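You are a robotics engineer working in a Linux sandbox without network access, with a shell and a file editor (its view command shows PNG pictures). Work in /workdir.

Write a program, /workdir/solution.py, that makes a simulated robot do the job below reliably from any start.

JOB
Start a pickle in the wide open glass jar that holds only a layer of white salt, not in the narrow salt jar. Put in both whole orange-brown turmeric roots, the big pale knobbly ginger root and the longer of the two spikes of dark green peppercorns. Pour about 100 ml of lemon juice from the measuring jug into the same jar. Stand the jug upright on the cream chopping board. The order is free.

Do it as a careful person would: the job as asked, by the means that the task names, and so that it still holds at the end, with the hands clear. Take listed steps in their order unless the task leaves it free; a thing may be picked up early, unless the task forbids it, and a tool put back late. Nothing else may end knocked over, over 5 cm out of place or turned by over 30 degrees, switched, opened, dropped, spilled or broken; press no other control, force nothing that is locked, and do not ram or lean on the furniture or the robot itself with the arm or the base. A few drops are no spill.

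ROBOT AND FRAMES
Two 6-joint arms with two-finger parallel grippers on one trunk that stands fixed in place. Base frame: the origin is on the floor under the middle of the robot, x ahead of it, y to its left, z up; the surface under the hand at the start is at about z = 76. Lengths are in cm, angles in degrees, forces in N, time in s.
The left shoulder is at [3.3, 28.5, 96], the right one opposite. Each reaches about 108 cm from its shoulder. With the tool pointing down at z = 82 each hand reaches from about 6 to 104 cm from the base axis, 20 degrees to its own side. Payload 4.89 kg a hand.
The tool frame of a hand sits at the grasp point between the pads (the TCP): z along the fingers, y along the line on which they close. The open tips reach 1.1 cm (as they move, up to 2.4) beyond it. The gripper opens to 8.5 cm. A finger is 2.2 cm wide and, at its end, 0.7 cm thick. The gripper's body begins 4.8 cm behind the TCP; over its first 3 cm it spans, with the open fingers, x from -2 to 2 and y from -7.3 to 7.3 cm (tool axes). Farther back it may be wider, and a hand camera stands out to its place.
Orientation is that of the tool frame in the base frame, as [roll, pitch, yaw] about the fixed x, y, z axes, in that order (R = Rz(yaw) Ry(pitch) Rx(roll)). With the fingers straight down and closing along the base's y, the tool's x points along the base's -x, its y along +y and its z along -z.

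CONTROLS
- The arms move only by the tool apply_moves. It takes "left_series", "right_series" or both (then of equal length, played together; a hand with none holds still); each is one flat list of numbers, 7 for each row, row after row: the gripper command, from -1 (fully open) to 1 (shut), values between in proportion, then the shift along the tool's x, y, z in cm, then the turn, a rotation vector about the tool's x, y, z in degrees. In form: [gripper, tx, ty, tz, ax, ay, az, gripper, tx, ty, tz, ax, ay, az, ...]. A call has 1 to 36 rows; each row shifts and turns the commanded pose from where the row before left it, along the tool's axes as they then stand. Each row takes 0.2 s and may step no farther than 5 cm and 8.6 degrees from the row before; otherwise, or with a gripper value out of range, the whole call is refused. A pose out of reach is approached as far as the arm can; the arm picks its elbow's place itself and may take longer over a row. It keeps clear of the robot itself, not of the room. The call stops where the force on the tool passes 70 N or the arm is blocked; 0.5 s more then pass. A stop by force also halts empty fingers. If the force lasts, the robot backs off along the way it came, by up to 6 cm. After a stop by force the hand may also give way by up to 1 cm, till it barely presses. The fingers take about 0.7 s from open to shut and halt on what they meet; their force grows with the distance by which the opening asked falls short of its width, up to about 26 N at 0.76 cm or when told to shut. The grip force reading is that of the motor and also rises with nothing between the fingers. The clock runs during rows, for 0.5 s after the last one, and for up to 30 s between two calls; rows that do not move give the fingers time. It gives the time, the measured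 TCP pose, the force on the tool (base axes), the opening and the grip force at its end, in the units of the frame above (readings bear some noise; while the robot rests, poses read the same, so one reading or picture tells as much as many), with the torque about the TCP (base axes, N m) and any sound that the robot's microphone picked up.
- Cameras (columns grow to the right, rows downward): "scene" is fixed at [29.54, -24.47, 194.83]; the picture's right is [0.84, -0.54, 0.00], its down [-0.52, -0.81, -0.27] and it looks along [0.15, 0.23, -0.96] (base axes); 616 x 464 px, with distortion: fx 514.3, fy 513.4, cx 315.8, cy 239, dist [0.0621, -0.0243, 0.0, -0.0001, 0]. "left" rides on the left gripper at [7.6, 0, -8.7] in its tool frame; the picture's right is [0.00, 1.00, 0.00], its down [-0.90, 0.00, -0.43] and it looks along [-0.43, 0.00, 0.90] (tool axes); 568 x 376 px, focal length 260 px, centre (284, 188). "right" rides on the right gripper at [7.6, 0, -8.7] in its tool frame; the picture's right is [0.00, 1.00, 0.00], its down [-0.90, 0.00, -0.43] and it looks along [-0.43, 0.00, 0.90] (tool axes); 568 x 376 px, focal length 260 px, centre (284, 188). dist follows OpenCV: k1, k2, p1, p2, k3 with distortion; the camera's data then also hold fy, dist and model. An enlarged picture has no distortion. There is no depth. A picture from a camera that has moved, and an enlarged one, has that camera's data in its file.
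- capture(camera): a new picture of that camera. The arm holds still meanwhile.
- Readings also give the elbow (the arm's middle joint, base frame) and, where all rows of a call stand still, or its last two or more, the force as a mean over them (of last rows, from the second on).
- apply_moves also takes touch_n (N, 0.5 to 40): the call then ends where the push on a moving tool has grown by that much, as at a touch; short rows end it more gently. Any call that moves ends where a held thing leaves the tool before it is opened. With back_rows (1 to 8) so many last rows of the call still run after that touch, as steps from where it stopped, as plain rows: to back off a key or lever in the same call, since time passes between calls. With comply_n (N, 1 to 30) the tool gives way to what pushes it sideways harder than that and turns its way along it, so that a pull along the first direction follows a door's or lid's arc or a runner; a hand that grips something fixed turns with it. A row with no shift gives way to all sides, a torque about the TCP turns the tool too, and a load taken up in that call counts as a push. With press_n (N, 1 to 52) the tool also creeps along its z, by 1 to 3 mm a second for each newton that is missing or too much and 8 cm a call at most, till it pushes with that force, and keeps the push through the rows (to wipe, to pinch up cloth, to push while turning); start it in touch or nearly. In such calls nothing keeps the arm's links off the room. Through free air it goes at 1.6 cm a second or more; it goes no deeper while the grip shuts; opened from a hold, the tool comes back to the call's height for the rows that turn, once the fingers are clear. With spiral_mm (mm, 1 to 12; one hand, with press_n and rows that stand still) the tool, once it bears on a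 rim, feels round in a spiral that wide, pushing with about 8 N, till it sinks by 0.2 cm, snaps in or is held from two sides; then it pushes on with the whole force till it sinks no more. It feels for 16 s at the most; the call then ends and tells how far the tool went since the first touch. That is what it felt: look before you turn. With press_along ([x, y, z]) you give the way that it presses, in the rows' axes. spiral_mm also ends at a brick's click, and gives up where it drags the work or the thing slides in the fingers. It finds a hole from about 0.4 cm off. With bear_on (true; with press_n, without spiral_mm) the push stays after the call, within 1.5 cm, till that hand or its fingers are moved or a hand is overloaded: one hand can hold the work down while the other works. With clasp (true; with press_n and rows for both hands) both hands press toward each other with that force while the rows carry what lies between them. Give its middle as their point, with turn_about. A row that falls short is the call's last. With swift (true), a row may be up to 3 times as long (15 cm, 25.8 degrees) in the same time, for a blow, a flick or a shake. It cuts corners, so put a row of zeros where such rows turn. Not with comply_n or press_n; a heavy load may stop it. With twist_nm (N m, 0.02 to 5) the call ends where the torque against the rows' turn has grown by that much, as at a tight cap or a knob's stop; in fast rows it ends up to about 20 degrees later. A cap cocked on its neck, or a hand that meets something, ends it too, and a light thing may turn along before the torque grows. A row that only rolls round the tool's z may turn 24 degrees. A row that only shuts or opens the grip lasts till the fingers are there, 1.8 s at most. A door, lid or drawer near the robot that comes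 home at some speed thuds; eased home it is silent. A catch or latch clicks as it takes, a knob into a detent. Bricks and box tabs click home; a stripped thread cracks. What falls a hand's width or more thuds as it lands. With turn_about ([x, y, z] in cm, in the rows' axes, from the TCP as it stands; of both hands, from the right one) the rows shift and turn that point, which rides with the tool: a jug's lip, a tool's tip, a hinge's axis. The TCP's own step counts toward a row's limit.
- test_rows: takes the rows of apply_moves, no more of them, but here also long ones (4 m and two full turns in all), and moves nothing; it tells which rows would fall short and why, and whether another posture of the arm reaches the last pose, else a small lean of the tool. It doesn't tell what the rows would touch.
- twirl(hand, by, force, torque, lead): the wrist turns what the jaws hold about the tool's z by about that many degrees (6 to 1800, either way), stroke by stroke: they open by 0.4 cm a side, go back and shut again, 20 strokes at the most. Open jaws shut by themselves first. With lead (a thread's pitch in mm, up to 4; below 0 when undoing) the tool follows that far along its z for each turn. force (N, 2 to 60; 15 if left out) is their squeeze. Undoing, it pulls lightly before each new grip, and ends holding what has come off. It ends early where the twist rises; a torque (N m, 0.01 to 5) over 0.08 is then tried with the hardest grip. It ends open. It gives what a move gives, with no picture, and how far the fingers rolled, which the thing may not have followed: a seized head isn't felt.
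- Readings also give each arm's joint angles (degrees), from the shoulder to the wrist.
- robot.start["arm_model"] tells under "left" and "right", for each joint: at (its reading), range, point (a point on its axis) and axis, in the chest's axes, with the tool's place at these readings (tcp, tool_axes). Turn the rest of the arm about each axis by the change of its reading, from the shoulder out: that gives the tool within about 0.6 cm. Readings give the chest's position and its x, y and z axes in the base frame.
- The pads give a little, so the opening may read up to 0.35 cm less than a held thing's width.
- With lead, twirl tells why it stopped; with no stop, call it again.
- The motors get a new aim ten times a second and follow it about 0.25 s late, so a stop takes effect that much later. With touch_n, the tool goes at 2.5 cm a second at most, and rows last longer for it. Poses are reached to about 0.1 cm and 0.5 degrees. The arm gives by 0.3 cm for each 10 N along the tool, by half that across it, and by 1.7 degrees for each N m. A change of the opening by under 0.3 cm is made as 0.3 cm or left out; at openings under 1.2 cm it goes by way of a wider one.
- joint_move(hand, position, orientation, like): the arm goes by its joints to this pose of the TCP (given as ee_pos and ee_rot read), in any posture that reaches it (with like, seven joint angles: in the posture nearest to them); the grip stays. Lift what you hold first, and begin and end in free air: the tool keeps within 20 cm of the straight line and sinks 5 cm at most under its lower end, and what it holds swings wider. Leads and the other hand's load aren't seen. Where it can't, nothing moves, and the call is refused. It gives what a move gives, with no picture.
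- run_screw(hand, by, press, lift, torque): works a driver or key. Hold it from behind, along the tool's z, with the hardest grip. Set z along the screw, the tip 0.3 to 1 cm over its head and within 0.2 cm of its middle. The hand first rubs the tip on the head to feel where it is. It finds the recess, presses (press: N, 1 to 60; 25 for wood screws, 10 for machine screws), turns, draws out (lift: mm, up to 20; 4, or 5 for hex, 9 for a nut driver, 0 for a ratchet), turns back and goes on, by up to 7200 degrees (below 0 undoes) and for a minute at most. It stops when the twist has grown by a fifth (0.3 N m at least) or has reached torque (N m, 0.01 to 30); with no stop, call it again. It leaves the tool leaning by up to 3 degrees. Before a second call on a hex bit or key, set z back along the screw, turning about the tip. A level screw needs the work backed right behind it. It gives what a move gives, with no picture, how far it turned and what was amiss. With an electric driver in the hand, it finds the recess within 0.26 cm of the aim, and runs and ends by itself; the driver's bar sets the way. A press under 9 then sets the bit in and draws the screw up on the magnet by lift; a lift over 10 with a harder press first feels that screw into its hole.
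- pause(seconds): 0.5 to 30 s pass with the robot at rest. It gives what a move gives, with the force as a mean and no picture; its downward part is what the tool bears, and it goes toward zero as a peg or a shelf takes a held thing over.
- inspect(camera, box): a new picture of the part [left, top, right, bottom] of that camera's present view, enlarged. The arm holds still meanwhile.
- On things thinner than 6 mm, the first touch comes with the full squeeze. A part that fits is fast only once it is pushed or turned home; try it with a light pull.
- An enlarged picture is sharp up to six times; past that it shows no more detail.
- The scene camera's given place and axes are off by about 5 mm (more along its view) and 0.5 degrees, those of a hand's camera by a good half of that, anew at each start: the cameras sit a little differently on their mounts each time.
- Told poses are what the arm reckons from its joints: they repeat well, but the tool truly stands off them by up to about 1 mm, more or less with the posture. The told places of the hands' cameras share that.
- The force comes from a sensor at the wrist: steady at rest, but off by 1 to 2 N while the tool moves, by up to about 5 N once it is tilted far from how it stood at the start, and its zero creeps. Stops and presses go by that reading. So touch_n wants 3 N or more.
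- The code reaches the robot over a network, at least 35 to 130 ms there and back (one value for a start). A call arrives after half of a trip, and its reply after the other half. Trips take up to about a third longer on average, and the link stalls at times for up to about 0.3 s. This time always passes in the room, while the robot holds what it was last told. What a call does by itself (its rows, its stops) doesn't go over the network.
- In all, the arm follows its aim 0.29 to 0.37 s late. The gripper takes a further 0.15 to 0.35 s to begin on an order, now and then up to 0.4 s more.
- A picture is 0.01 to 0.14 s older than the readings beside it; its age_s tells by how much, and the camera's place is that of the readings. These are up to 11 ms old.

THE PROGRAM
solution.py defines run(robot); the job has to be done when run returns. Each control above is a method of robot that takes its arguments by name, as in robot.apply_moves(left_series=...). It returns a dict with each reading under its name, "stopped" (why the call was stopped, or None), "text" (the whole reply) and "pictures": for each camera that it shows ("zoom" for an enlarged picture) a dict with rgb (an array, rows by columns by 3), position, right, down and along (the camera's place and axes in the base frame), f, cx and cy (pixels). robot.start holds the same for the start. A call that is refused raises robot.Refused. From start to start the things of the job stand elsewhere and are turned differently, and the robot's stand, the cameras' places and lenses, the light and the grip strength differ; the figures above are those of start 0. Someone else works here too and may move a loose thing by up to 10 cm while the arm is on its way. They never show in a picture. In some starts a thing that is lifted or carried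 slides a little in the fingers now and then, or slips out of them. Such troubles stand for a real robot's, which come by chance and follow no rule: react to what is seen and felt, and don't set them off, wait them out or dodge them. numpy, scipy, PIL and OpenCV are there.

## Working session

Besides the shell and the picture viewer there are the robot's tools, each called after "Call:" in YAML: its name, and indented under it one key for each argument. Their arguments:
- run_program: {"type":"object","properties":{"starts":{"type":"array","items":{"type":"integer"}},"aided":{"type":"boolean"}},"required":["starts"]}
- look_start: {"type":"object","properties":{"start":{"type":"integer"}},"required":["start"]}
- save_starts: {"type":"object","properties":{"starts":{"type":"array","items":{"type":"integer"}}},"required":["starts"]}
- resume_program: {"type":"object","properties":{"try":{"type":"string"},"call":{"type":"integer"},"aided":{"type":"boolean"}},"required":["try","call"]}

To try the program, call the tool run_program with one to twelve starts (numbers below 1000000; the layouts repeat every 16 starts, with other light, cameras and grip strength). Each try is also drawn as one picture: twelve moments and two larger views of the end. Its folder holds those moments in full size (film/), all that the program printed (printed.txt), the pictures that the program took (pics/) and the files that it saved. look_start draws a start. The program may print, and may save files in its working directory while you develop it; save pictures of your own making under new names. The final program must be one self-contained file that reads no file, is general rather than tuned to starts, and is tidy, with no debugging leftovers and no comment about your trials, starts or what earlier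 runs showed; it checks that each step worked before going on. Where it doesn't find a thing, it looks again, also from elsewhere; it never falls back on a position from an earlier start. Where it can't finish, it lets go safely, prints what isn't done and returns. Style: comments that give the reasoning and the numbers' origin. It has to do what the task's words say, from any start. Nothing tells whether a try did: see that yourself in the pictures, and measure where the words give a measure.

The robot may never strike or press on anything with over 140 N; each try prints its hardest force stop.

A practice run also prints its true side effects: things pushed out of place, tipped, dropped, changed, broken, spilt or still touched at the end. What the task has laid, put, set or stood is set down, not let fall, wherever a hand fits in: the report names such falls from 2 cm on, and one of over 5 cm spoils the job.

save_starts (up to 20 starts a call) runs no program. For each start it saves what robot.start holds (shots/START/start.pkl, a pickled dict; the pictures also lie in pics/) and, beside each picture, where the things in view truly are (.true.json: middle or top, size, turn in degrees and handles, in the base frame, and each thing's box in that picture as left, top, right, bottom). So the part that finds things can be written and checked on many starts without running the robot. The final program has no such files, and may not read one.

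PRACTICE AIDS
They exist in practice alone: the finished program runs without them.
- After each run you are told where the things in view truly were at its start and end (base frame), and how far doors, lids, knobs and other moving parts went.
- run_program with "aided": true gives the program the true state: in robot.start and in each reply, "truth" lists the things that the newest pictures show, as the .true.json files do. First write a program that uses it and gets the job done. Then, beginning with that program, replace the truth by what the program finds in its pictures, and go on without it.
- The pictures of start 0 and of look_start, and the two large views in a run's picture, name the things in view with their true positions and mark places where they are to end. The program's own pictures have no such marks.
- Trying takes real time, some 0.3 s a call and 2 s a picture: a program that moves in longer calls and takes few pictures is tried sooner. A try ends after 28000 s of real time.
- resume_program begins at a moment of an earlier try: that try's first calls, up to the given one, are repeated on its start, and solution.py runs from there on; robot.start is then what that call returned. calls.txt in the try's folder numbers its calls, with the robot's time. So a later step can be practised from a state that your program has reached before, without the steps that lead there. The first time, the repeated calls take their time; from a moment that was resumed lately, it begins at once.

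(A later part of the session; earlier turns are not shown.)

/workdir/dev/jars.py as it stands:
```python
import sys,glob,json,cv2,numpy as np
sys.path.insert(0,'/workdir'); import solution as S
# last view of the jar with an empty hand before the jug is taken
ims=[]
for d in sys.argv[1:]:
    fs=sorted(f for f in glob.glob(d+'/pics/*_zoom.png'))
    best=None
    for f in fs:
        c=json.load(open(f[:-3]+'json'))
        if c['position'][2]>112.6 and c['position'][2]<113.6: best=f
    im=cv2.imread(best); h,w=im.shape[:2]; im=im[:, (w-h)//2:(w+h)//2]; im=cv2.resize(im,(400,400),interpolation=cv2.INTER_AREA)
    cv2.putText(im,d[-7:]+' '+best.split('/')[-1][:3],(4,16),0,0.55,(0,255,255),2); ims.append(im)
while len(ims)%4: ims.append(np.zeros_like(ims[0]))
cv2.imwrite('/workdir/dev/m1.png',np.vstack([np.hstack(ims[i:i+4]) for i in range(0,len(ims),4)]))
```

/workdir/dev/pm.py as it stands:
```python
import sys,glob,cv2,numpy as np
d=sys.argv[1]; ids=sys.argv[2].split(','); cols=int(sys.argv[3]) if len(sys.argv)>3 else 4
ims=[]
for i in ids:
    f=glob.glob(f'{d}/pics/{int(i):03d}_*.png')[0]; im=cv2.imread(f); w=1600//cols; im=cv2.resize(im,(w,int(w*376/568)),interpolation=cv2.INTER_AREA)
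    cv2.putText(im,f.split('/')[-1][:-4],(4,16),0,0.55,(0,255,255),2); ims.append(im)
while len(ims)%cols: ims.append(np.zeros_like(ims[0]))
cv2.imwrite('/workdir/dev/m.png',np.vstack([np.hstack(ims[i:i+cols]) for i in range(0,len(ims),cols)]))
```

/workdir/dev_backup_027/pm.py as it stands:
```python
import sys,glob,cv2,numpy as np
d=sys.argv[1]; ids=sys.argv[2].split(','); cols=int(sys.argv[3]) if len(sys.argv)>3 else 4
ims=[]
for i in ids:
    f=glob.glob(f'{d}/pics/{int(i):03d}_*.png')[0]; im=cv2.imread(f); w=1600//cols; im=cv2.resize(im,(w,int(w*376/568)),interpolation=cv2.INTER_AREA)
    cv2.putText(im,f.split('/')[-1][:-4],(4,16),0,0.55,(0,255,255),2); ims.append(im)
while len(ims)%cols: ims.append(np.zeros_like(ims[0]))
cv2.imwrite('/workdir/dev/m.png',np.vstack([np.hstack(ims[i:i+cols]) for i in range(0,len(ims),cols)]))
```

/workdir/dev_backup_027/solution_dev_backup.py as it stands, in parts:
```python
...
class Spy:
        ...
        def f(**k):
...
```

View /workdir/runs/060_start156/film.png

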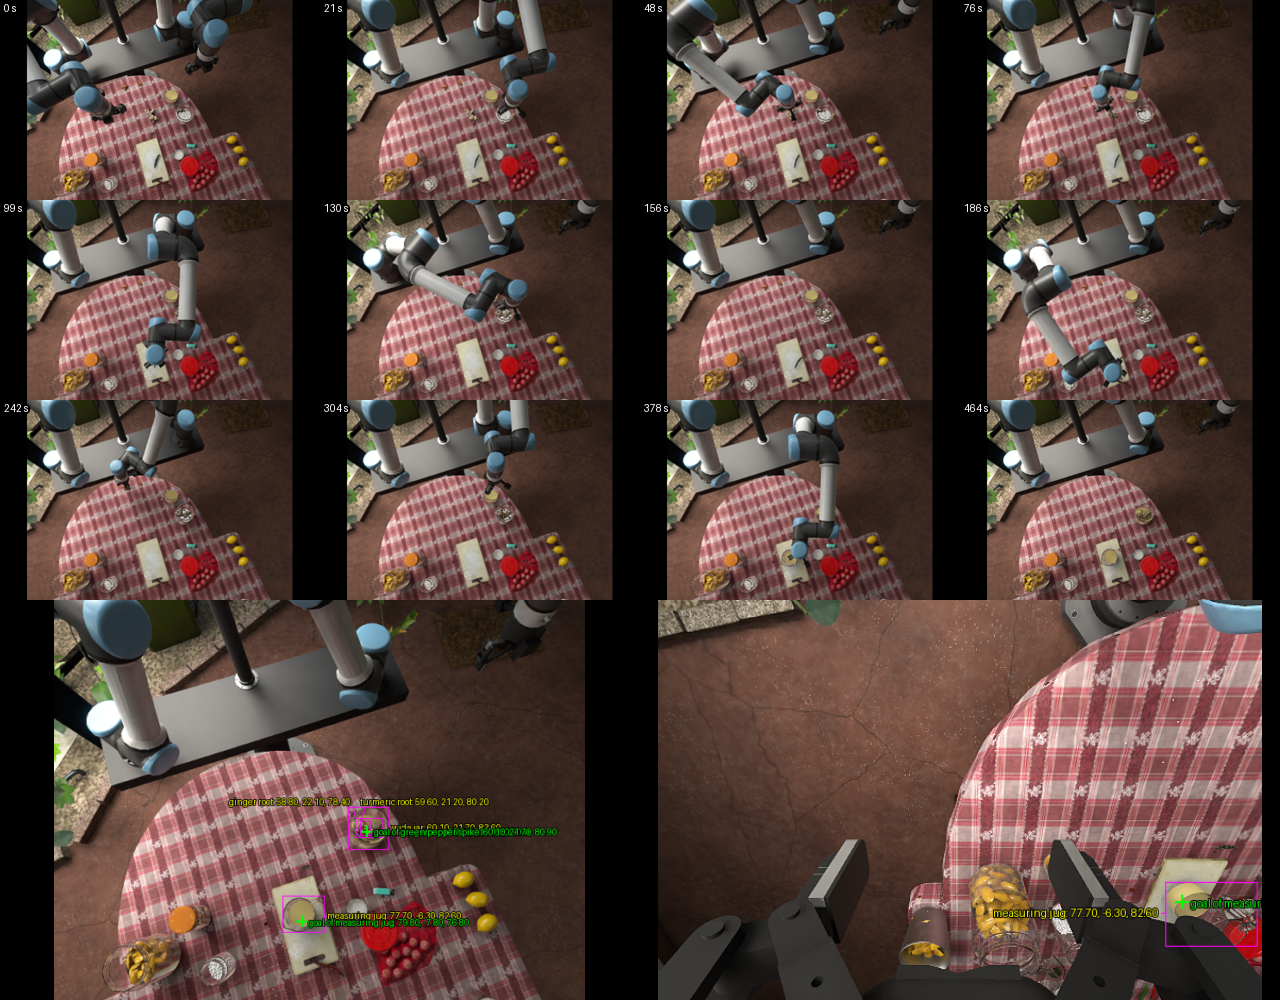

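View /workdir/runs/060_start161/film.png

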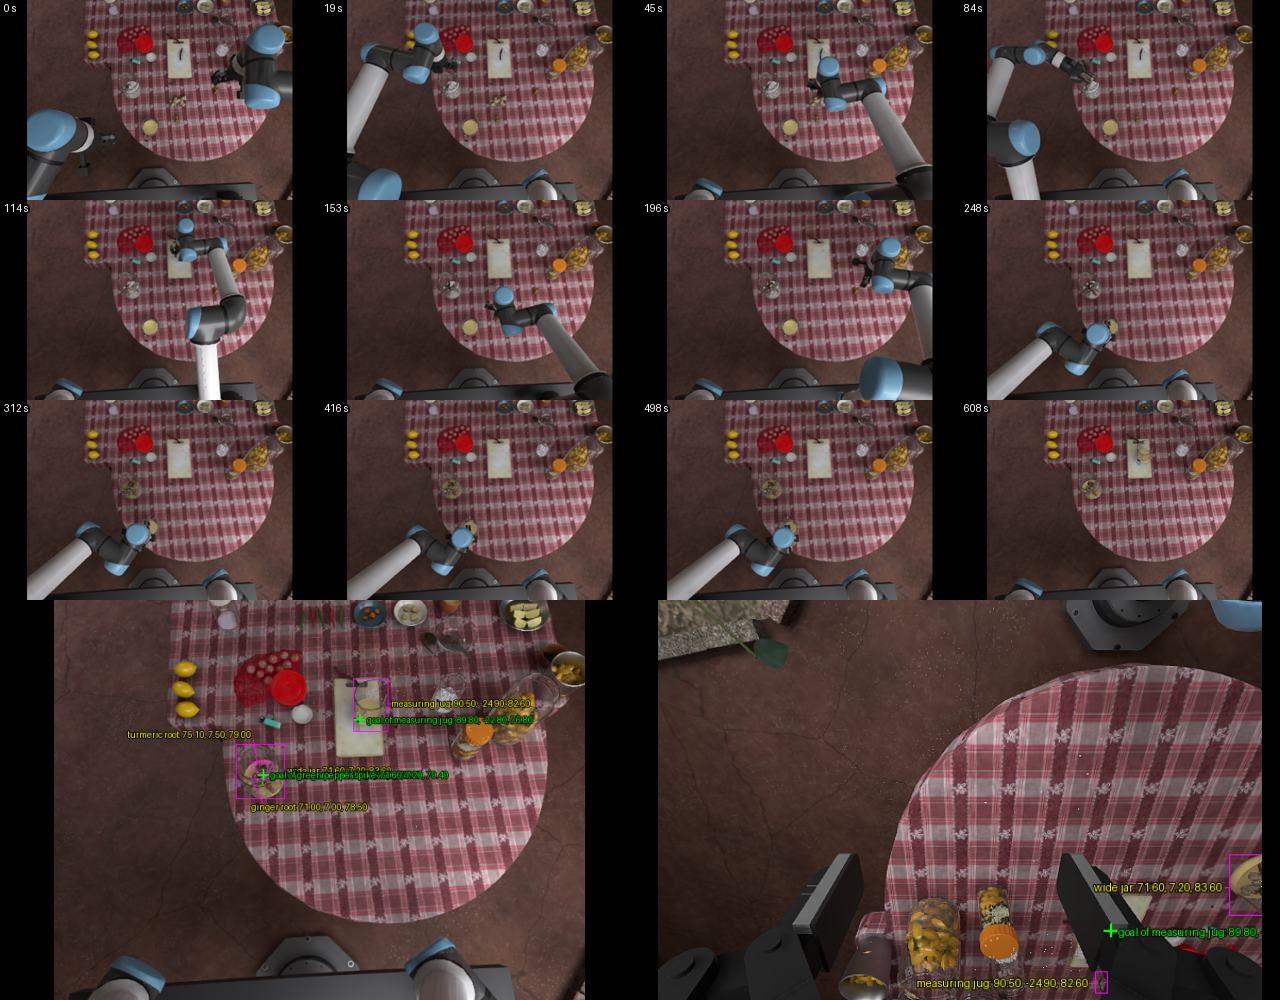

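```bash
cd /workdir && python3 dev/pm.py runs/060_start158 62,92,119,144,161,194 3 && cp dev/m.png dev/mA.png && python3 dev/pm.py runs/060_start156 69,79,107,117,126,226 3 && cp dev/m.png dev/mB.png; sed -n 60,80p runs/060_start156/calls.txt; sed -n 96,108p runs/060_start156/calls.txt
```

```text
60 130.7 s inspect
61 133.4 s apply_moves
62 136.8 s apply_moves
63 138.2 s apply_moves
64 142.2 s apply_moves
65 146.5 s apply_moves
66 148.1 s apply_moves
67 149.8 s apply_moves
68 150.8 s apply_moves
69 155.8 s apply_moves
70 155.8 s capture
71 160.5 s apply_moves
72 161.6 s pause
73 161.7 s inspect
74 164.5 s apply_moves
75 165.6 s pause
76 165.6 s inspect
77 168.9 s apply_moves
78 170.0 s pause
79 170.1 s capture
80 176.6 s apply_moves
96 211.7 s apply_moves
97 214.2 s apply_moves
98 215.3 s pause
99 215.4 s inspect
100 218.8 s apply_moves
101 219.8 s pause
102 219.9 s capture
103 227.8 s apply_moves
104 232.4 s apply_moves
105 233.5 s pause
106 233.6 s capture
107 237.5 s apply_moves
108 242.1 s apply_moves
```

View /workdir/dev/mA.png

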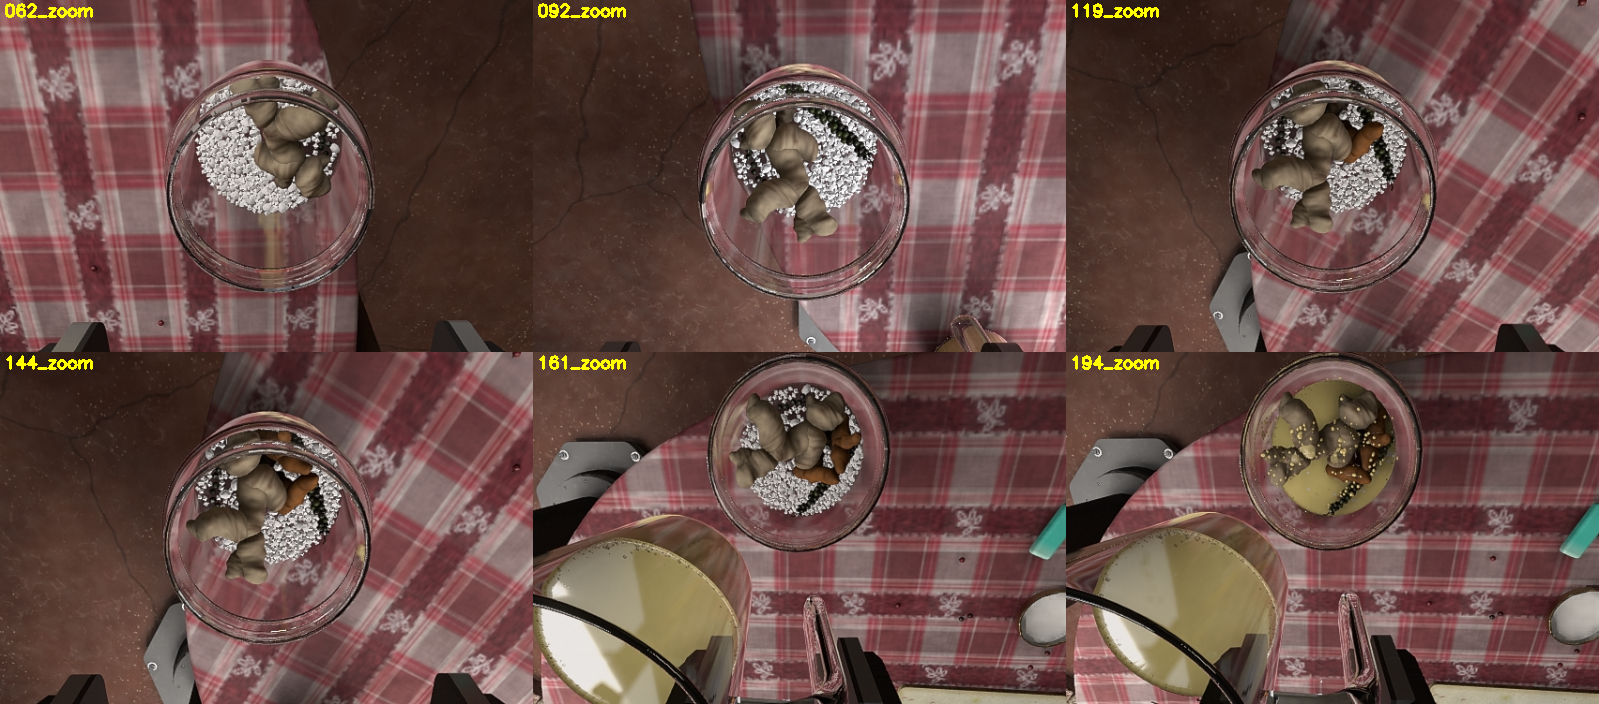

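View /workdir/dev/mB.png

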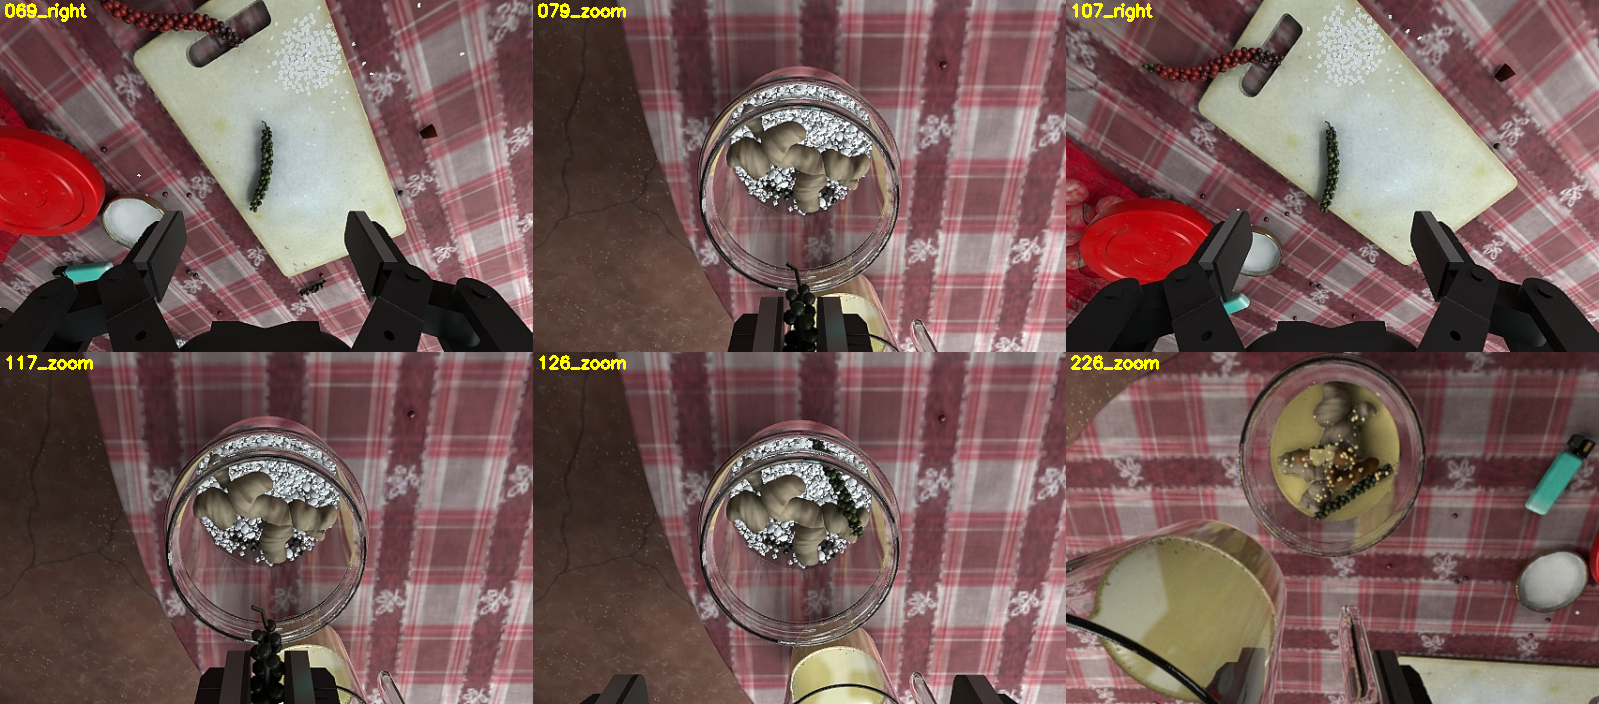

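Call:
run_program:
  starts: [168,169,170,171,172,173,174,175,176,177,178,179]

```text
start 168: the program ran to its end; ended at 375 s after 184 calls; force stops 0; side effects: none; picture: runs/061_start168/film.png
truly, at the start (base frame, cm): turmeric root middle [48.1, -18.8, 76.8], turned 114.0 degrees; wide jar middle [56.8, 22.6, 83.6], turned -74.0 degrees; turmeric root middle [58.3, -20.3, 76.8], turned -99.0 degrees; ginger root middle [84.3, -17.5, 77.4], turned -55.0 degrees; green pepper spike middle [88.5, 12.4, 77.4], turned -138.0 degrees; measuring jug middle [57.9, -0.4, 81.8], turned 75.0 degrees; chopping board top [93.8, 12.1, 76.8], turned 133.0 degrees
truly, at the end (base frame, cm): turmeric root middle [55.8, 24.5, 79.1], turned 142.0 degrees; wide jar middle [56.8, 22.6, 83.6], turned -74.0 degrees; turmeric root middle [54.6, 25.8, 77.8], turned -48.0 degrees; ginger root middle [56.6, 22.7, 78.5], turned -116.0 degrees; measuring jug middle [91.5, 11.6, 82.6], turned 150.0 degrees; chopping board top [93.8, 12.1, 76.8], turned 133.0 degrees
truly, parts that move: lighter button slides from 0 (shut) to 4 (open) mm: -0 at the start, -0 to -0 on the way, -0 at the end
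Done; 96 ml of juice were poured.

start 169: the program ran to its end; ended at 327 s after 160 calls; force stops 0; side effects: none; picture: runs/061_start169/film.png
truly, at the start (base frame, cm): turmeric root middle [53.5, 0.7, 76.8], turned -53.0 degrees; wide jar middle [55.4, 19.4, 83.6], turned 4.0 degrees; turmeric root middle [38.5, -23.8, 76.8], turned -173.0 degrees; ginger root middle [58.0, -17.0, 77.4], turned -37.0 degrees; green pepper spike middle [89.6, -10.2, 77.4], turned -115.0 degrees; measuring jug middle [41.3, 10.2, 81.8], turned -101.0 degrees; chopping board top [84.8, -7.8, 76.8], turned 88.0 degrees
truly, at the end (base frame, cm): wide jar middle [55.4, 19.4, 83.6], turned 4.0 degrees; turmeric root middle [56.5, 19.5, 80.7], turned 176.0 degrees; ginger root middle [56.6, 19.7, 78.5], turned 93.0 degrees; measuring jug middle [83.5, -9.5, 82.6], turned 95.0 degrees; chopping board top [84.8, -7.8, 76.8], turned 88.0 degrees
truly, parts that move: lighter button slides from 0 (shut) to 4 (open) mm: -0 at the start, -0 to -0 on the way, -0 at the end
Done; 97 ml of juice were poured.

start 170: the program ran to its end; ended at 393 s after 185 calls; force stops 0; side effects: none; picture: runs/061_start170/film.png
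truly, at the start (base frame, cm): turmeric root middle [39.5, -6.8, 76.8], turned 9.0 degrees; wide jar middle [55.9, 9.6, 83.6], turned -82.0 degrees; turmeric root middle [29.4, -29.6, 76.8], turned -170.0 degrees; ginger root middle [56.4, -32.7, 77.4], turned -91.0 degrees; green pepper spike middle [86.4, -22.0, 77.4], turned -20.0 degrees; measuring jug middle [61.2, -6.5, 81.8], turned 163.0 degrees; chopping board top [84.8, -22.8, 76.8], turned 88.0 degrees; orange lid middle [73.0, -54.0, 88.9], turned 90.0 degrees; small pickle jar middle [73.0, -54.0, 82.9], turned 90.0 degrees
truly, at the end (base frame, cm): turmeric root middle [53.8, 6.8, 78.2], turned -52.0 degrees; wide jar middle [55.9, 9.6, 83.6], turned -82.0 degrees; turmeric root middle [57.6, 9.9, 79.2], turned 27.0 degrees; ginger root middle [56.2, 9.8, 78.4], turned 149.0 degrees; green pepper spike middle [56.8, 11.7, 81.7], turned 8.0 degrees; measuring jug middle [84.5, -22.9, 82.6], turned -1.0 degrees; chopping board top [84.8, -22.8, 76.8], turned 88.0 degrees
truly, parts that move: lighter button slides from 0 (shut) to 4 (open) mm: -0 at the start, -0 to -0 on the way, -0 at the end
Done; 105 ml of juice were poured.

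start 171: the program ran to its end; ended at 324 s after 155 calls; force stops 0; side effects: none; picture: runs/061_start171/film.png
truly, at the start (base frame, cm): turmeric root middle [42.6, 19.4, 76.8], turned 169.0 degrees; wide jar middle [65.5, 26.5, 83.6], turned -104.0 degrees; turmeric root middle [44.5, -11.0, 76.8], turned 47.0 degrees; ginger root middle [49.7, -27.8, 77.4], turned 171.0 degrees; green pepper spike middle [78.4, -7.2, 77.4], turned 138.0 degrees; measuring jug middle [41.1, 7.9, 81.8], turned -161.0 degrees; chopping board top [79.8, -7.8, 76.8], turned 88.0 degrees; orange lid middle [68.0, -39.0, 88.9], turned 90.0 degrees
truly, at the end (base frame, cm): turmeric root middle [67.9, 24.8, 78.8], turned -124.0 degrees; wide jar middle [65.5, 26.5, 83.6], turned -104.0 degrees; turmeric root middle [67.3, 23.6, 78.1], turned -107.0 degrees; ginger root middle [64.9, 27.6, 78.2], turned 37.0 degrees; green pepper spike middle [66.9, 27.8, 80.3], turned -29.0 degrees; measuring jug middle [77.6, -6.7, 82.6], turned 99.0 degrees; chopping board top [79.8, -7.8, 76.8], turned 88.0 degrees
truly, parts that move: lighter button slides from 0 (shut) to 4 (open) mm: -0 at the start, -0 to -0 on the way, -0 at the end
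Done; 95 ml of juice were poured.

start 172: the program ran to its end; ended at 386 s after 185 calls; force stops 0; side effects: none; picture: runs/061_start172/film.png
truly, at the start (base frame, cm): turmeric root middle [27.4, 0.7, 76.8], turned -54.0 degrees; wide jar middle [60.1, 21.7, 83.6], turned 166.0 degrees; turmeric root middle [26.4, -9.9, 76.8], turned -150.0 degrees; ginger root middle [52.1, 2.2, 77.4], turned -164.0 degrees; green pepper spike middle [81.8, -4.7, 77.4], turned -2.0 degrees; measuring jug middle [45.0, 17.3, 81.8], turned -96.0 degrees; chopping board top [79.8, -7.8, 76.8], turned 88.0 degrees; orange lid middle [68.0, -39.0, 88.9], turned 90.0 degrees; small pickle jar middle [68.0, -39.0, 82.9], turned 90.0 degrees
truly, at the end (base frame, cm): turmeric root middle [59.1, 21.2, 79.8], turned -84.0 degrees; wide jar middle [60.1, 21.7, 83.6], turned 166.0 degrees; turmeric root middle [57.1, 23.4, 77.9], turned -12.0 degrees; ginger root middle [59.2, 21.7, 78.5], turned -98.0 degrees; green pepper spike middle [62.8, 23.7, 78.8], turned -76.0 degrees; measuring jug middle [77.8, -6.4, 82.6], turned 104.0 degrees; chopping board top [79.8, -7.8, 76.8], turned 88.0 degrees
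truly, parts that move: lighter button slides from 0 (shut) to 4 (open) mm: -0 at the start, -0 to -0 on the way, -0 at the end
Done; 97 ml of juice were poured.

start 173: the program ran to its end; ended at 446 s after 192 calls; force stops 0; side effects: none; picture: runs/061_start173/film.png
truly, at the start (base frame, cm): turmeric root middle [46.9, -12.5, 76.8], turned 93.0 degrees; wide jar middle [60.1, 17.0, 83.6], turned 90.0 degrees; turmeric root middle [32.5, -42.9, 76.8], turned 166.0 degrees; ginger root middle [62.2, -28.8, 77.4], turned 87.0 degrees; green pepper spike middle [79.8, -15.0, 77.4], turned 164.0 degrees; measuring jug middle [52.5, 0.2, 81.8], turned 108.0 degrees; chopping board top [79.8, -17.8, 76.8], turned 88.0 degrees; orange lid middle [68.0, -49.0, 88.9], turned 90.0 degrees; small pickle jar middle [68.0, -49.0, 82.9], turned 90.0 degrees
truly, at the end (base frame, cm): turmeric root middle [62.6, 16.3, 79.2], turned 91.0 degrees; wide jar middle [60.1, 17.0, 83.6], turned 90.0 degrees; turmeric root middle [57.6, 19.0, 77.9], turned 67.0 degrees; ginger root middle [61.4, 16.9, 78.5], turned 74.0 degrees; green pepper spike middle [62.5, 13.6, 80.4], turned 5.0 degrees; measuring jug middle [73.1, -16.5, 82.6], turned 120.0 degrees; chopping board top [79.8, -17.8, 76.8], turned 88.0 degrees; orange lid middle [68.0, -49.0, 88.9], turned 90.0 degrees
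truly, parts that move: lighter button slides from 0 (shut) to 4 (open) mm: -0 at the start, -0 to -0 on the way, -0 at the end
Done; 103 ml of juice were poured.

start 174: the program ran to its end; ended at 387 s after 184 calls; force stops 0; side effects: none; picture: runs/061_start174/film.png
truly, at the start (base frame, cm): turmeric root middle [41.6, -27.4, 76.8], turned 111.0 degrees; wide jar middle [60.0, 21.6, 83.6], turned 86.0 degrees; turmeric root middle [36.8, -15.3, 76.8], turned -156.0 degrees; ginger root middle [61.1, 4.1, 77.4], turned -55.0 degrees; green pepper spike middle [85.8, -12.3, 77.4], turned 68.0 degrees; measuring jug middle [39.7, 5.4, 81.8], turned 22.0 degrees; chopping board top [84.8, -12.8, 76.8], turned 88.0 degrees
truly, at the end (base frame, cm): turmeric root middle [61.8, 25.6, 78.0], turned 115.0 degrees; wide jar middle [60.0, 21.6, 83.6], turned 86.0 degrees; ginger root middle [58.7, 22.1, 80.8], turned -174.0 degrees; green pepper spike middle [61.3, 22.9, 81.0], turned -126.0 degrees; measuring jug middle [78.4, -11.3, 82.6], turned 113.0 degrees; chopping board top [84.8, -12.8, 76.8], turned 88.0 degrees
truly, parts that move: lighter button slides from 0 (shut) to 4 (open) mm: -0 at the start, -0 to -0 on the way, -0 at the end
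Done; 108 ml of juice were poured.

start 175: the program ran to its end; ended at 423 s after 190 calls; force stops 0; side effects: none; picture: runs/061_start175/film.png
truly, at the start (base frame, cm): turmeric root middle [31.6, -10.9, 76.8], turned 129.0 degrees; wide jar middle [67.8, 13.1, 83.6], turned -15.0 degrees; turmeric root middle [44.2, -23.8, 76.8], turned -101.0 degrees; ginger root middle [76.8, -36.6, 77.4], turned -4.0 degrees; green pepper spike middle [80.3, -15.4, 77.4], turned 84.0 degrees; measuring jug middle [43.7, 4.2, 81.8], turned 20.0 degrees; chopping board top [84.8, -17.8, 76.8], turned 88.0 degrees
truly, at the end (base frame, cm): turmeric root middle [71.0, 15.9, 78.4], turned -92.0 degrees; wide jar middle [67.9, 13.2, 83.6], turned -15.0 degrees; turmeric root middle [69.7, 13.5, 79.8], turned 141.0 degrees; ginger root middle [68.8, 13.7, 78.0], turned -49.0 degrees; green pepper spike middle [67.7, 15.5, 80.7], turned -39.0 degrees; measuring jug middle [77.8, -16.7, 82.6], turned 134.0 degrees
truly, parts that move: lighter button slides from 0 (shut) to 4 (open) mm: -0 at the start, -0 to -0 on the way, -0 at the end
Done; 101 ml of juice were poured.

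start 176: the program ran to its end; ended at 481 s after 218 calls; force stops 0; side effects: none; picture: runs/061_start176/film.png
truly, at the start (base frame, cm): turmeric root middle [25.2, -8.9, 76.8], turned 32.0 degrees; wide jar middle [61.4, 14.3, 83.6], turned 82.0 degrees; turmeric root middle [59.3, -24.4, 76.8], turned -99.0 degrees; ginger root middle [50.5, -33.6, 77.4], turned 96.0 degrees; green pepper spike middle [76.7, -8.7, 77.4], turned -60.0 degrees; measuring jug middle [39.8, -5.8, 81.8], turned -101.0 degrees; chopping board top [79.8, -12.8, 76.8], turned 88.0 degrees; orange lid middle [68.0, -44.0, 88.9], turned 90.0 degrees; small pickle jar middle [68.0, -44.0, 82.9], turned 90.0 degrees
truly, at the end (base frame, cm): turmeric root middle [63.3, 16.8, 78.1], turned 162.0 degrees; wide jar middle [61.4, 14.3, 83.6], turned 82.0 degrees; turmeric root middle [64.6, 11.7, 78.5], turned 19.0 degrees; ginger root middle [59.7, 14.4, 78.1], turned 94.0 degrees; measuring jug middle [77.8, -11.2, 82.6], turned 113.0 degrees; chopping board top [79.8, -12.8, 76.8], turned 88.0 degrees
truly, parts that move: lighter button slides from 0 (shut) to 4 (open) mm: -0 at the start, -0 to -0 on the way, -0 at the end
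Trouble: the fingers are not flat on the jug's handle and wall.
Done; 110 ml of juice were poured.

start 177: the program ran to its end; ended at 420 s after 209 calls; force stops 0; side effects: none; picture: runs/061_start177/film.png
truly, at the start (base frame, cm): turmeric root middle [52.6, -17.7, 76.8], turned 98.0 degrees; wide jar middle [71.6, 7.2, 83.6], turned 53.0 degrees; turmeric root middle [68.4, -43.5, 76.8], turned -102.0 degrees; ginger root middle [62.2, -20.5, 77.4], turned -76.0 degrees; green pepper spike middle [93.6, -24.3, 77.4], turned -156.0 degrees; measuring jug middle [46.2, -3.1, 81.8], turned 163.0 degrees; chopping board top [89.8, -22.8, 76.8], turned 88.0 degrees
truly, at the end (base frame, cm): turmeric root middle [69.1, 10.5, 77.8], turned -70.0 degrees; wide jar middle [71.6, 7.2, 83.6], turned 53.0 degrees; turmeric root middle [71.2, 10.0, 79.3], turned -155.0 degrees; ginger root middle [71.1, 7.7, 78.5], turned -147.0 degrees; measuring jug middle [86.8, -21.6, 82.6], turned 133.0 degrees; chopping board top [89.8, -22.8, 76.8], turned 88.0 degrees
truly, parts that move: lighter button slides from 0 (shut) to 4 (open) mm: -0 at the start, -0 to -0 on the way, -0 at the end
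Done; 112 ml of juice were poured.

start 178: the program ran to its end; ended at 384 s after 184 calls; force stops 0; side effects: none; picture: runs/061_start178/film.png
truly, at the start (base frame, cm): turmeric root middle [32.9, -14.4, 76.8], turned -26.0 degrees; wide jar middle [51.4, 7.7, 83.6], turned -140.0 degrees; turmeric root middle [52.9, -22.8, 76.8], turned 74.0 degrees; ginger root middle [53.6, -33.8, 77.4], turned 111.0 degrees; green pepper spike middle [85.3, -17.1, 77.4], turned -29.0 degrees; measuring jug middle [32.8, 0.2, 81.8], turned 0.0 degrees; chopping board top [79.8, -12.8, 76.8], turned 88.0 degrees; orange lid middle [68.0, -44.0, 88.9], turned 90.0 degrees
truly, at the end (base frame, cm): turmeric root middle [52.5, 7.4, 80.1], turned 146.0 degrees; wide jar middle [51.4, 7.7, 83.6], turned -140.0 degrees; turmeric root middle [49.6, 8.3, 78.8], turned 102.0 degrees; ginger root middle [51.9, 6.7, 77.9], turned -142.0 degrees; measuring jug middle [79.8, -13.5, 82.6], turned -1.0 degrees; chopping board top [79.8, -12.8, 76.8], turned 88.0 degrees
Done; 99 ml of juice were poured.

start 179: the program ran to its end; ended at 396 s after 186 calls; force stops 0; side effects: none; picture: runs/061_start179/film.png
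truly, at the start (base frame, cm): turmeric root middle [77.9, -6.7, 76.8], turned 139.0 degrees; wide jar middle [56.7, 16.3, 83.6], turned -74.0 degrees; turmeric root middle [48.9, -12.7, 76.8], turned 3.0 degrees; ginger root middle [83.9, -21.2, 77.4], turned -133.0 degrees; green pepper spike middle [91.1, 14.8, 77.4], turned 95.0 degrees; measuring jug middle [66.6, -0.8, 81.8], turned -166.0 degrees; chopping board top [93.8, 12.1, 76.8], turned 133.0 degrees
truly, at the end (base frame, cm): turmeric root middle [59.9, 17.7, 78.9], turned -31.0 degrees; wide jar middle [56.7, 16.3, 83.6], turned -74.0 degrees; turmeric root middle [53.6, 14.5, 78.0], turned -16.0 degrees; ginger root middle [57.7, 17.2, 78.4], turned 128.0 degrees; green pepper spike middle [54.0, 18.6, 79.6], turned -170.0 degrees; measuring jug middle [91.4, 11.6, 82.6], turned 151.0 degrees; chopping board top [93.8, 12.1, 76.8], turned 133.0 degrees
truly, parts that move: lighter button slides from 0 (shut) to 4 (open) mm: -0 at the start, -0 to -0 on the way, -0 at the end
Done; 99 ml of juice were poured.
```

```bash
cd /workdir && python3 dev/jars.py runs/061_start16[89] runs/061_start17[0-3] && cp dev/m1.png dev/mA.png && python3 dev/jars.py runs/061_start17[4-9] && cp dev/m1.png dev/mB.png
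```

```text
(no output)
```

View /workdir/dev/mA.png

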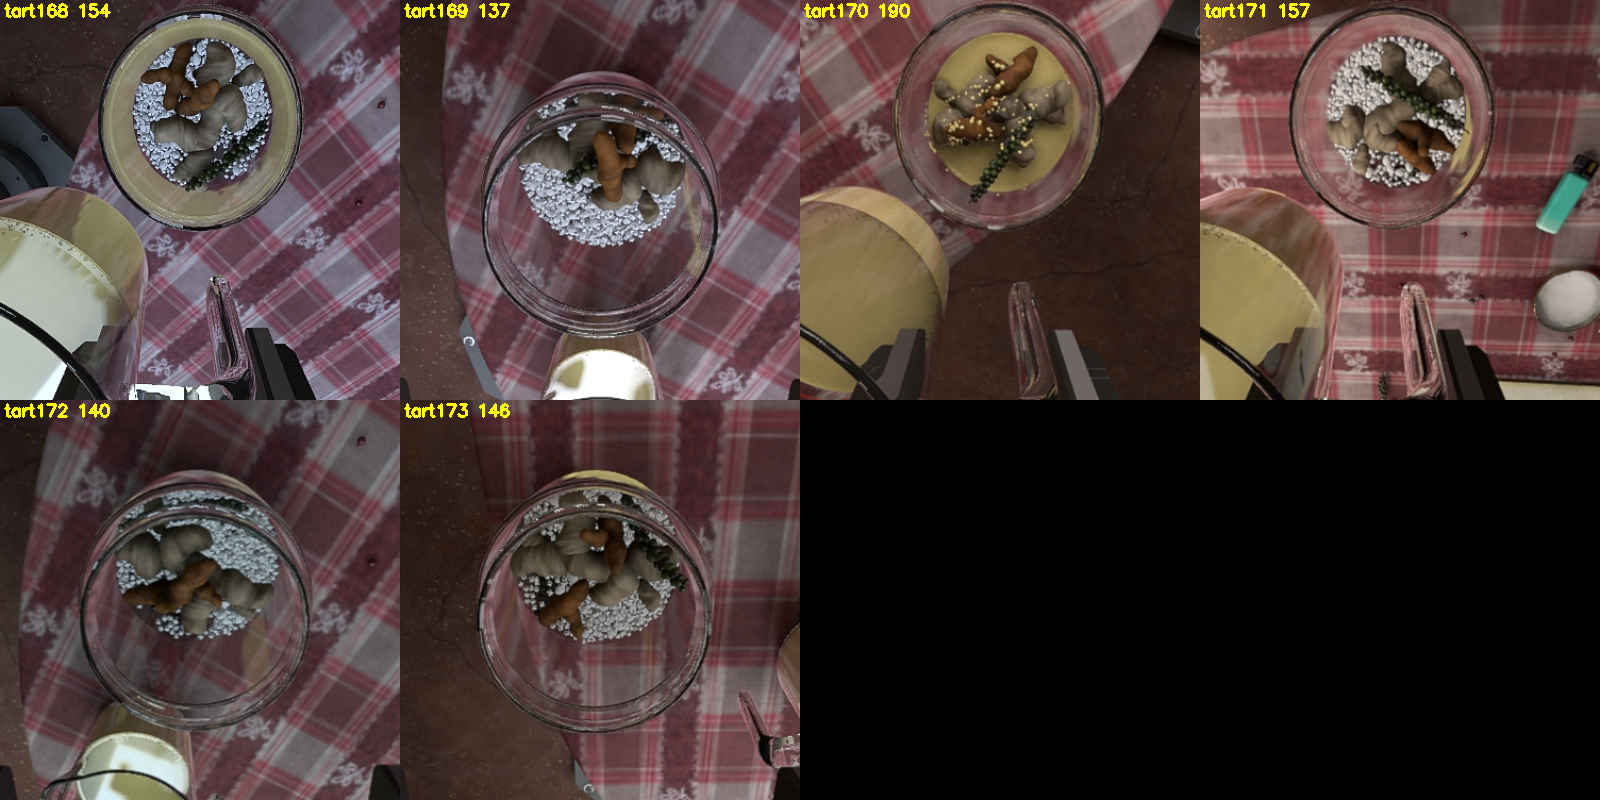

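View /workdir/dev/mB.png

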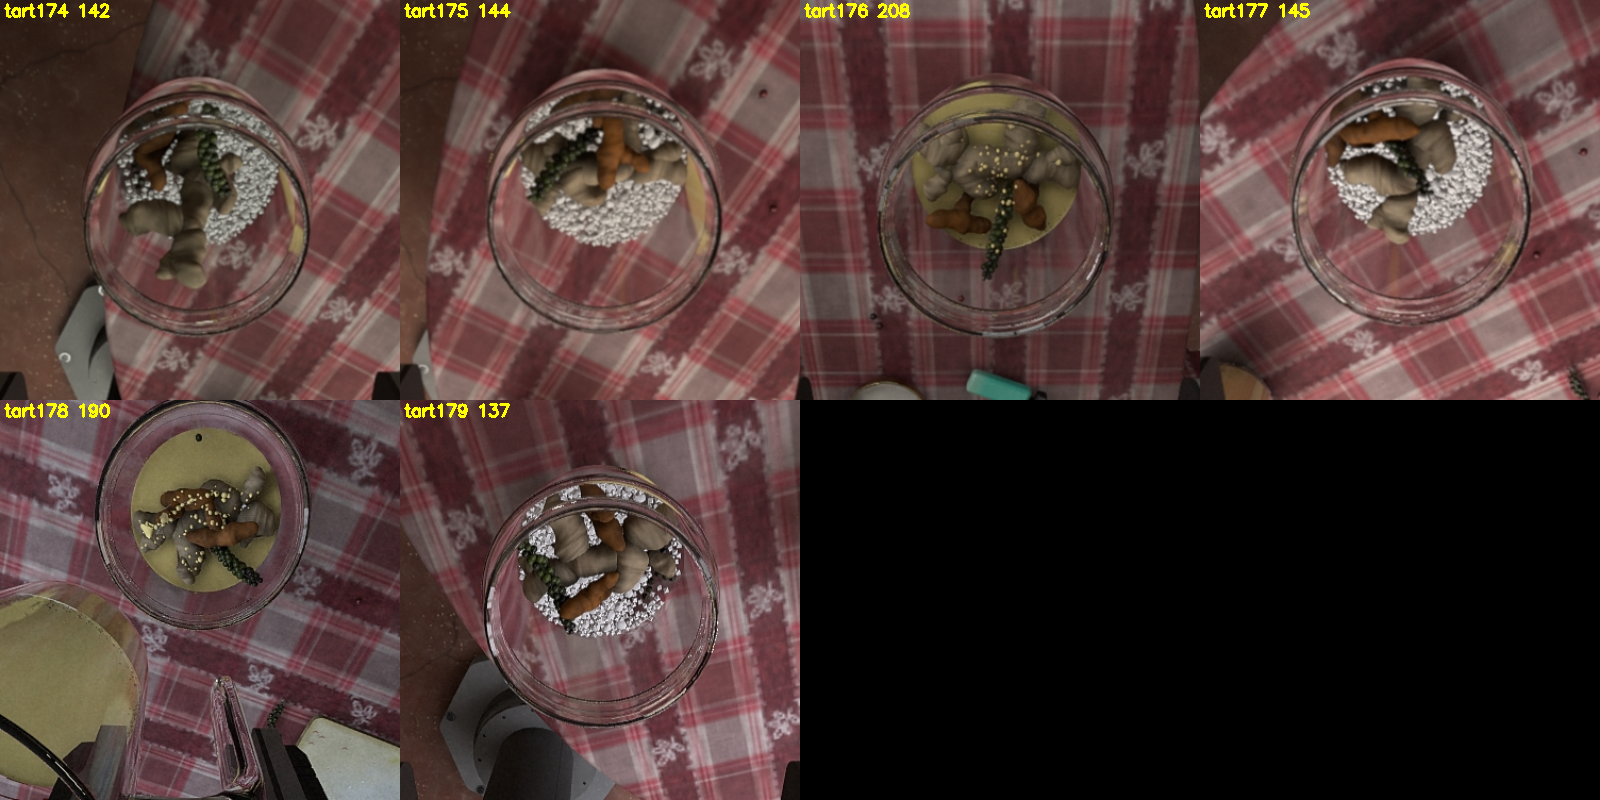

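```bash
cd /workdir && python3 - <<'E'
import glob,json,cv2,numpy as np
ims=[]
for s in (169,174):
    fs=sorted(glob.glob(f'runs/061_start{s}/pics/*_*.png'))
    z=[i for i,f in enumerate(fs) if f.endswith('left.png') or f.endswith('right.png')]
    print(s,[f.split('/')[-1][:-4] for f in fs[-20:]])
E
ls runs/061_start169/film | tr '\n' ' '; cmp solution.py dev/final_060.py && echo same; grep -n -i "open(\|pickle\.\|truth\|DBG\|trial\|start [0-9]" solution.py
```

```text
169 ['087_right', '091_right', '101_zoom', '110_zoom', '113_right', '118_left', '128_zoom', '137_zoom', '140_zoom', '142_zoom', '146_left', '154_zoom', '164_left', '174_zoom', '177_zoom', '181_zoom', '183_zoom', '186_zoom', '188_zoom', '190_right']
174 ['116_zoom', '120_left', '123_left', '132_zoom', '142_zoom', '145_zoom', '147_zoom', '150_left', '159_zoom', '167_left', '177_zoom', '181_zoom', '184_left', '192_zoom', '200_left', '209_zoom', '213_zoom', '215_zoom', '217_zoom', '219_left']
00_0s.png 01_11s.png 02_33s.png 03_52s.png 04_81s.png 05_101s.png 06_135s.png 07_160s.png 08_195s.png 09_232s.png 10_286s.png 11_327s.png same
```

```bash
cd /workdir && python3 - <<'E'
import glob,cv2,numpy as np
a=[cv2.resize(cv2.imread(glob.glob(f'runs/061_start{s}/pics/{n}_zoom.png')[0]),(800,530)) for s,n in ((169,154),(174,159))]
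cv2.imwrite('dev/mA.png',np.hstack(a))
ims=[]
for d in sorted(glob.glob('runs/06[01]_start*'),key=lambda d:d[-3:]):
    im=cv2.imread(sorted(glob.glob(d+'/film/*.png'))[-1]); im=cv2.resize(im,(330,248),interpolation=cv2.INTER_AREA)
    cv2.putText(im,d[-3:],(4,18),0,0.6,(0,255,255),2); ims.append(im)
cv2.imwrite('dev/mB.png',np.vstack([np.hstack(ims[i:i+6]) for i in range(0,24,6)]))
E
```

```text
(no output)
```

View /workdir/dev/mA.png

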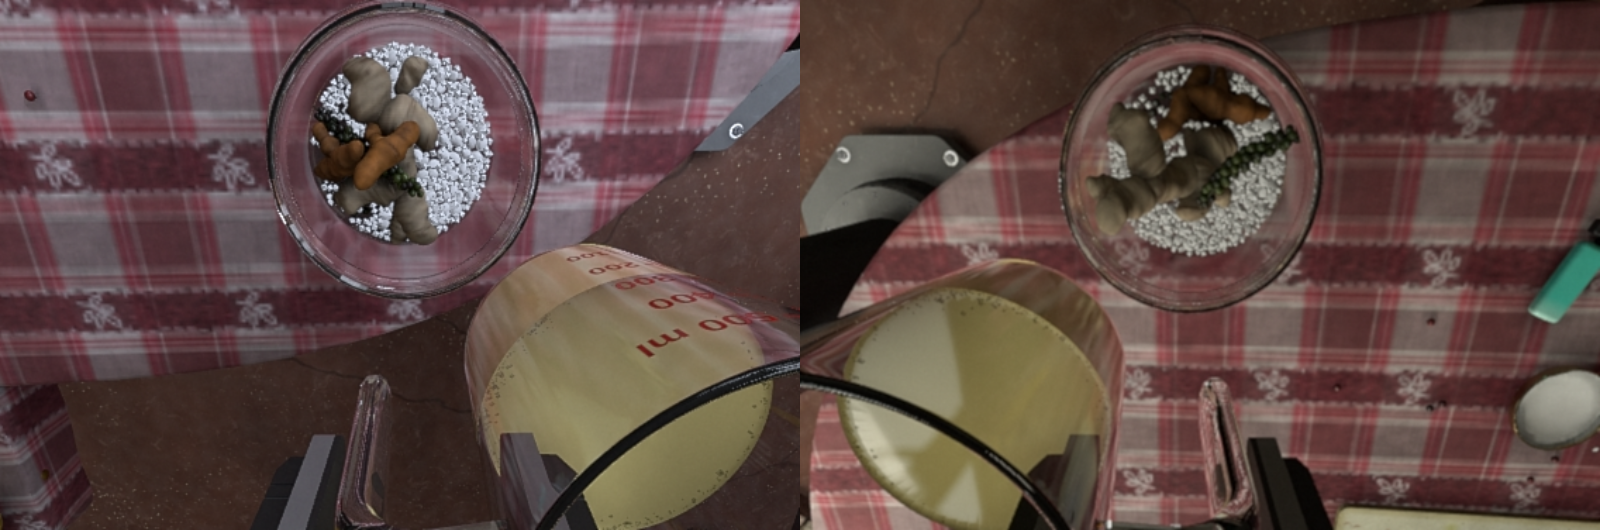

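View /workdir/dev/mB.png

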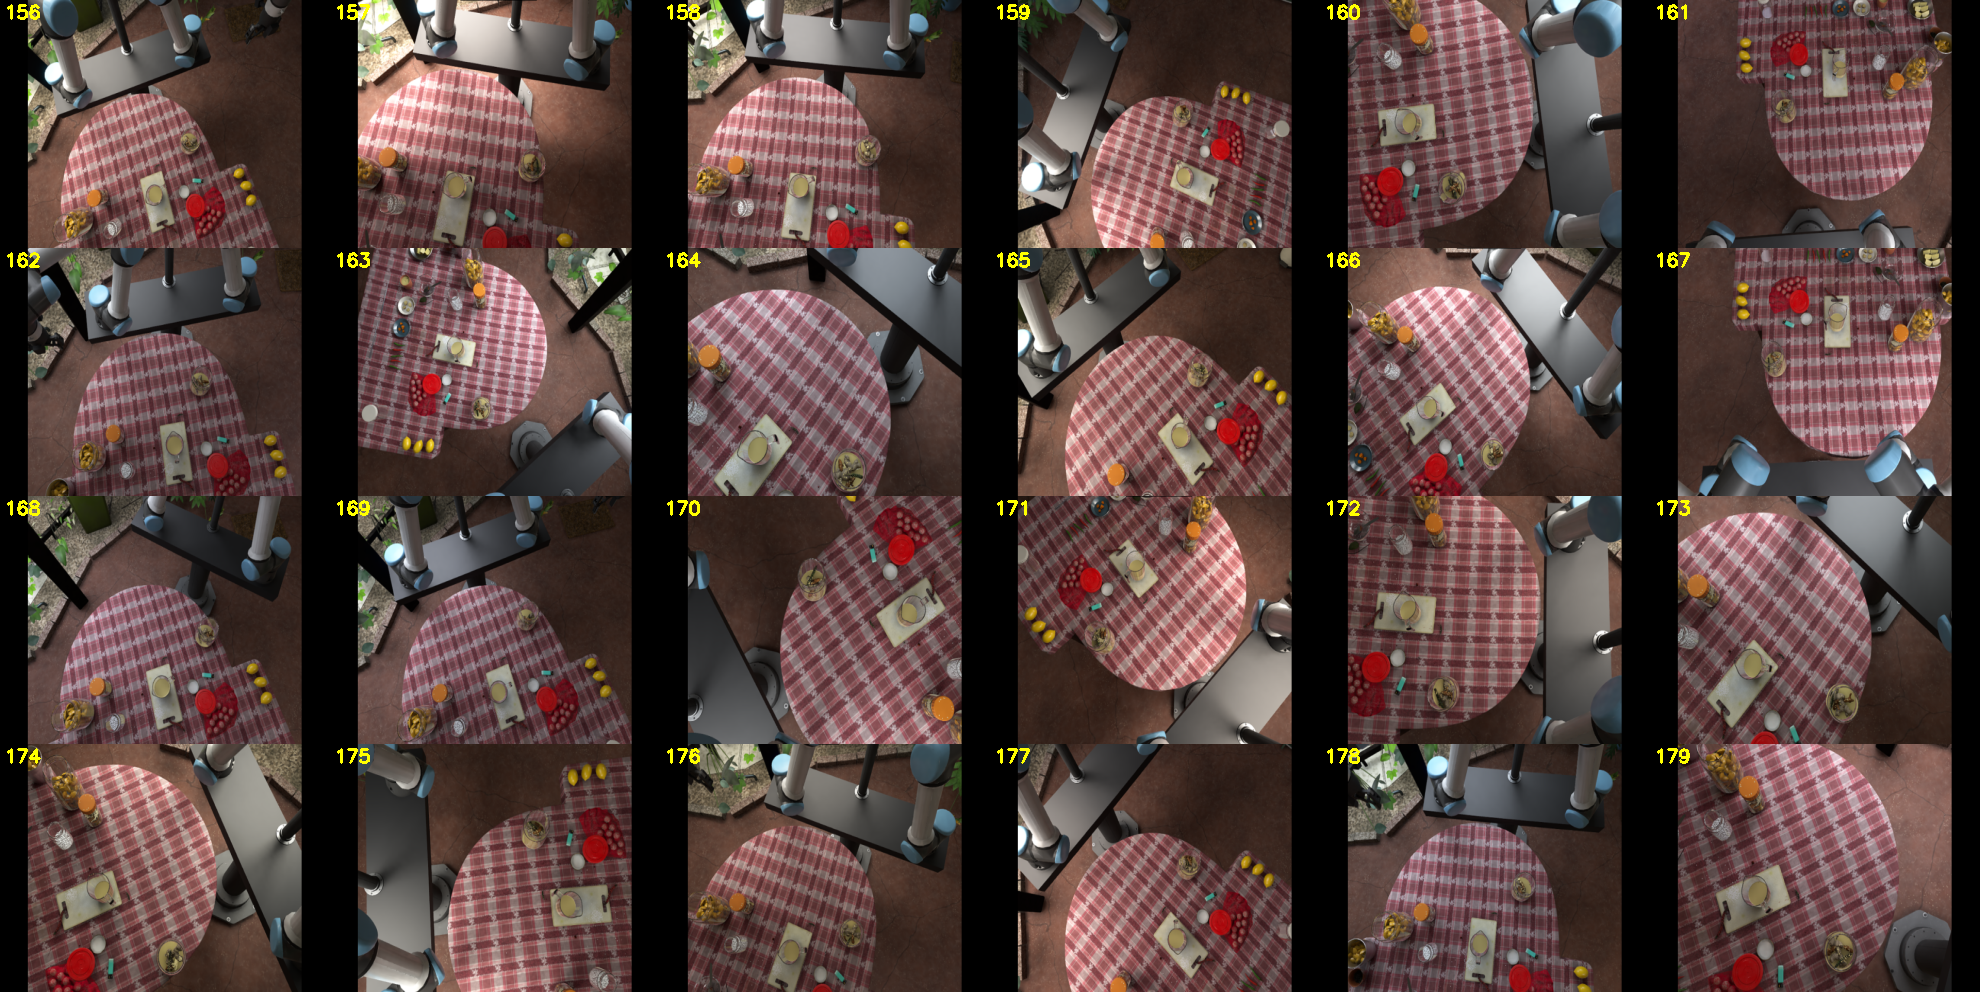

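```bash
cd /workdir && python3 - <<'E'
import glob,cv2,numpy as np
a=[]
for n in (132,142):
    im=cv2.imread(glob.glob(f'runs/061_start174/pics/{n}_zoom.png')[0]); h,w=im.shape[:2]
    a.append(cv2.resize(im[int(h*.12):int(h*.88),w//2-int(h*.38):w//2+int(h*.38)],(640,640)))
cv2.imwrite('dev/mA.png',np.hstack(a))
E
cmp solution.py dev/final_060.py && echo "solution.py is the tested build"
```

```text
solution.py is the tested build
```

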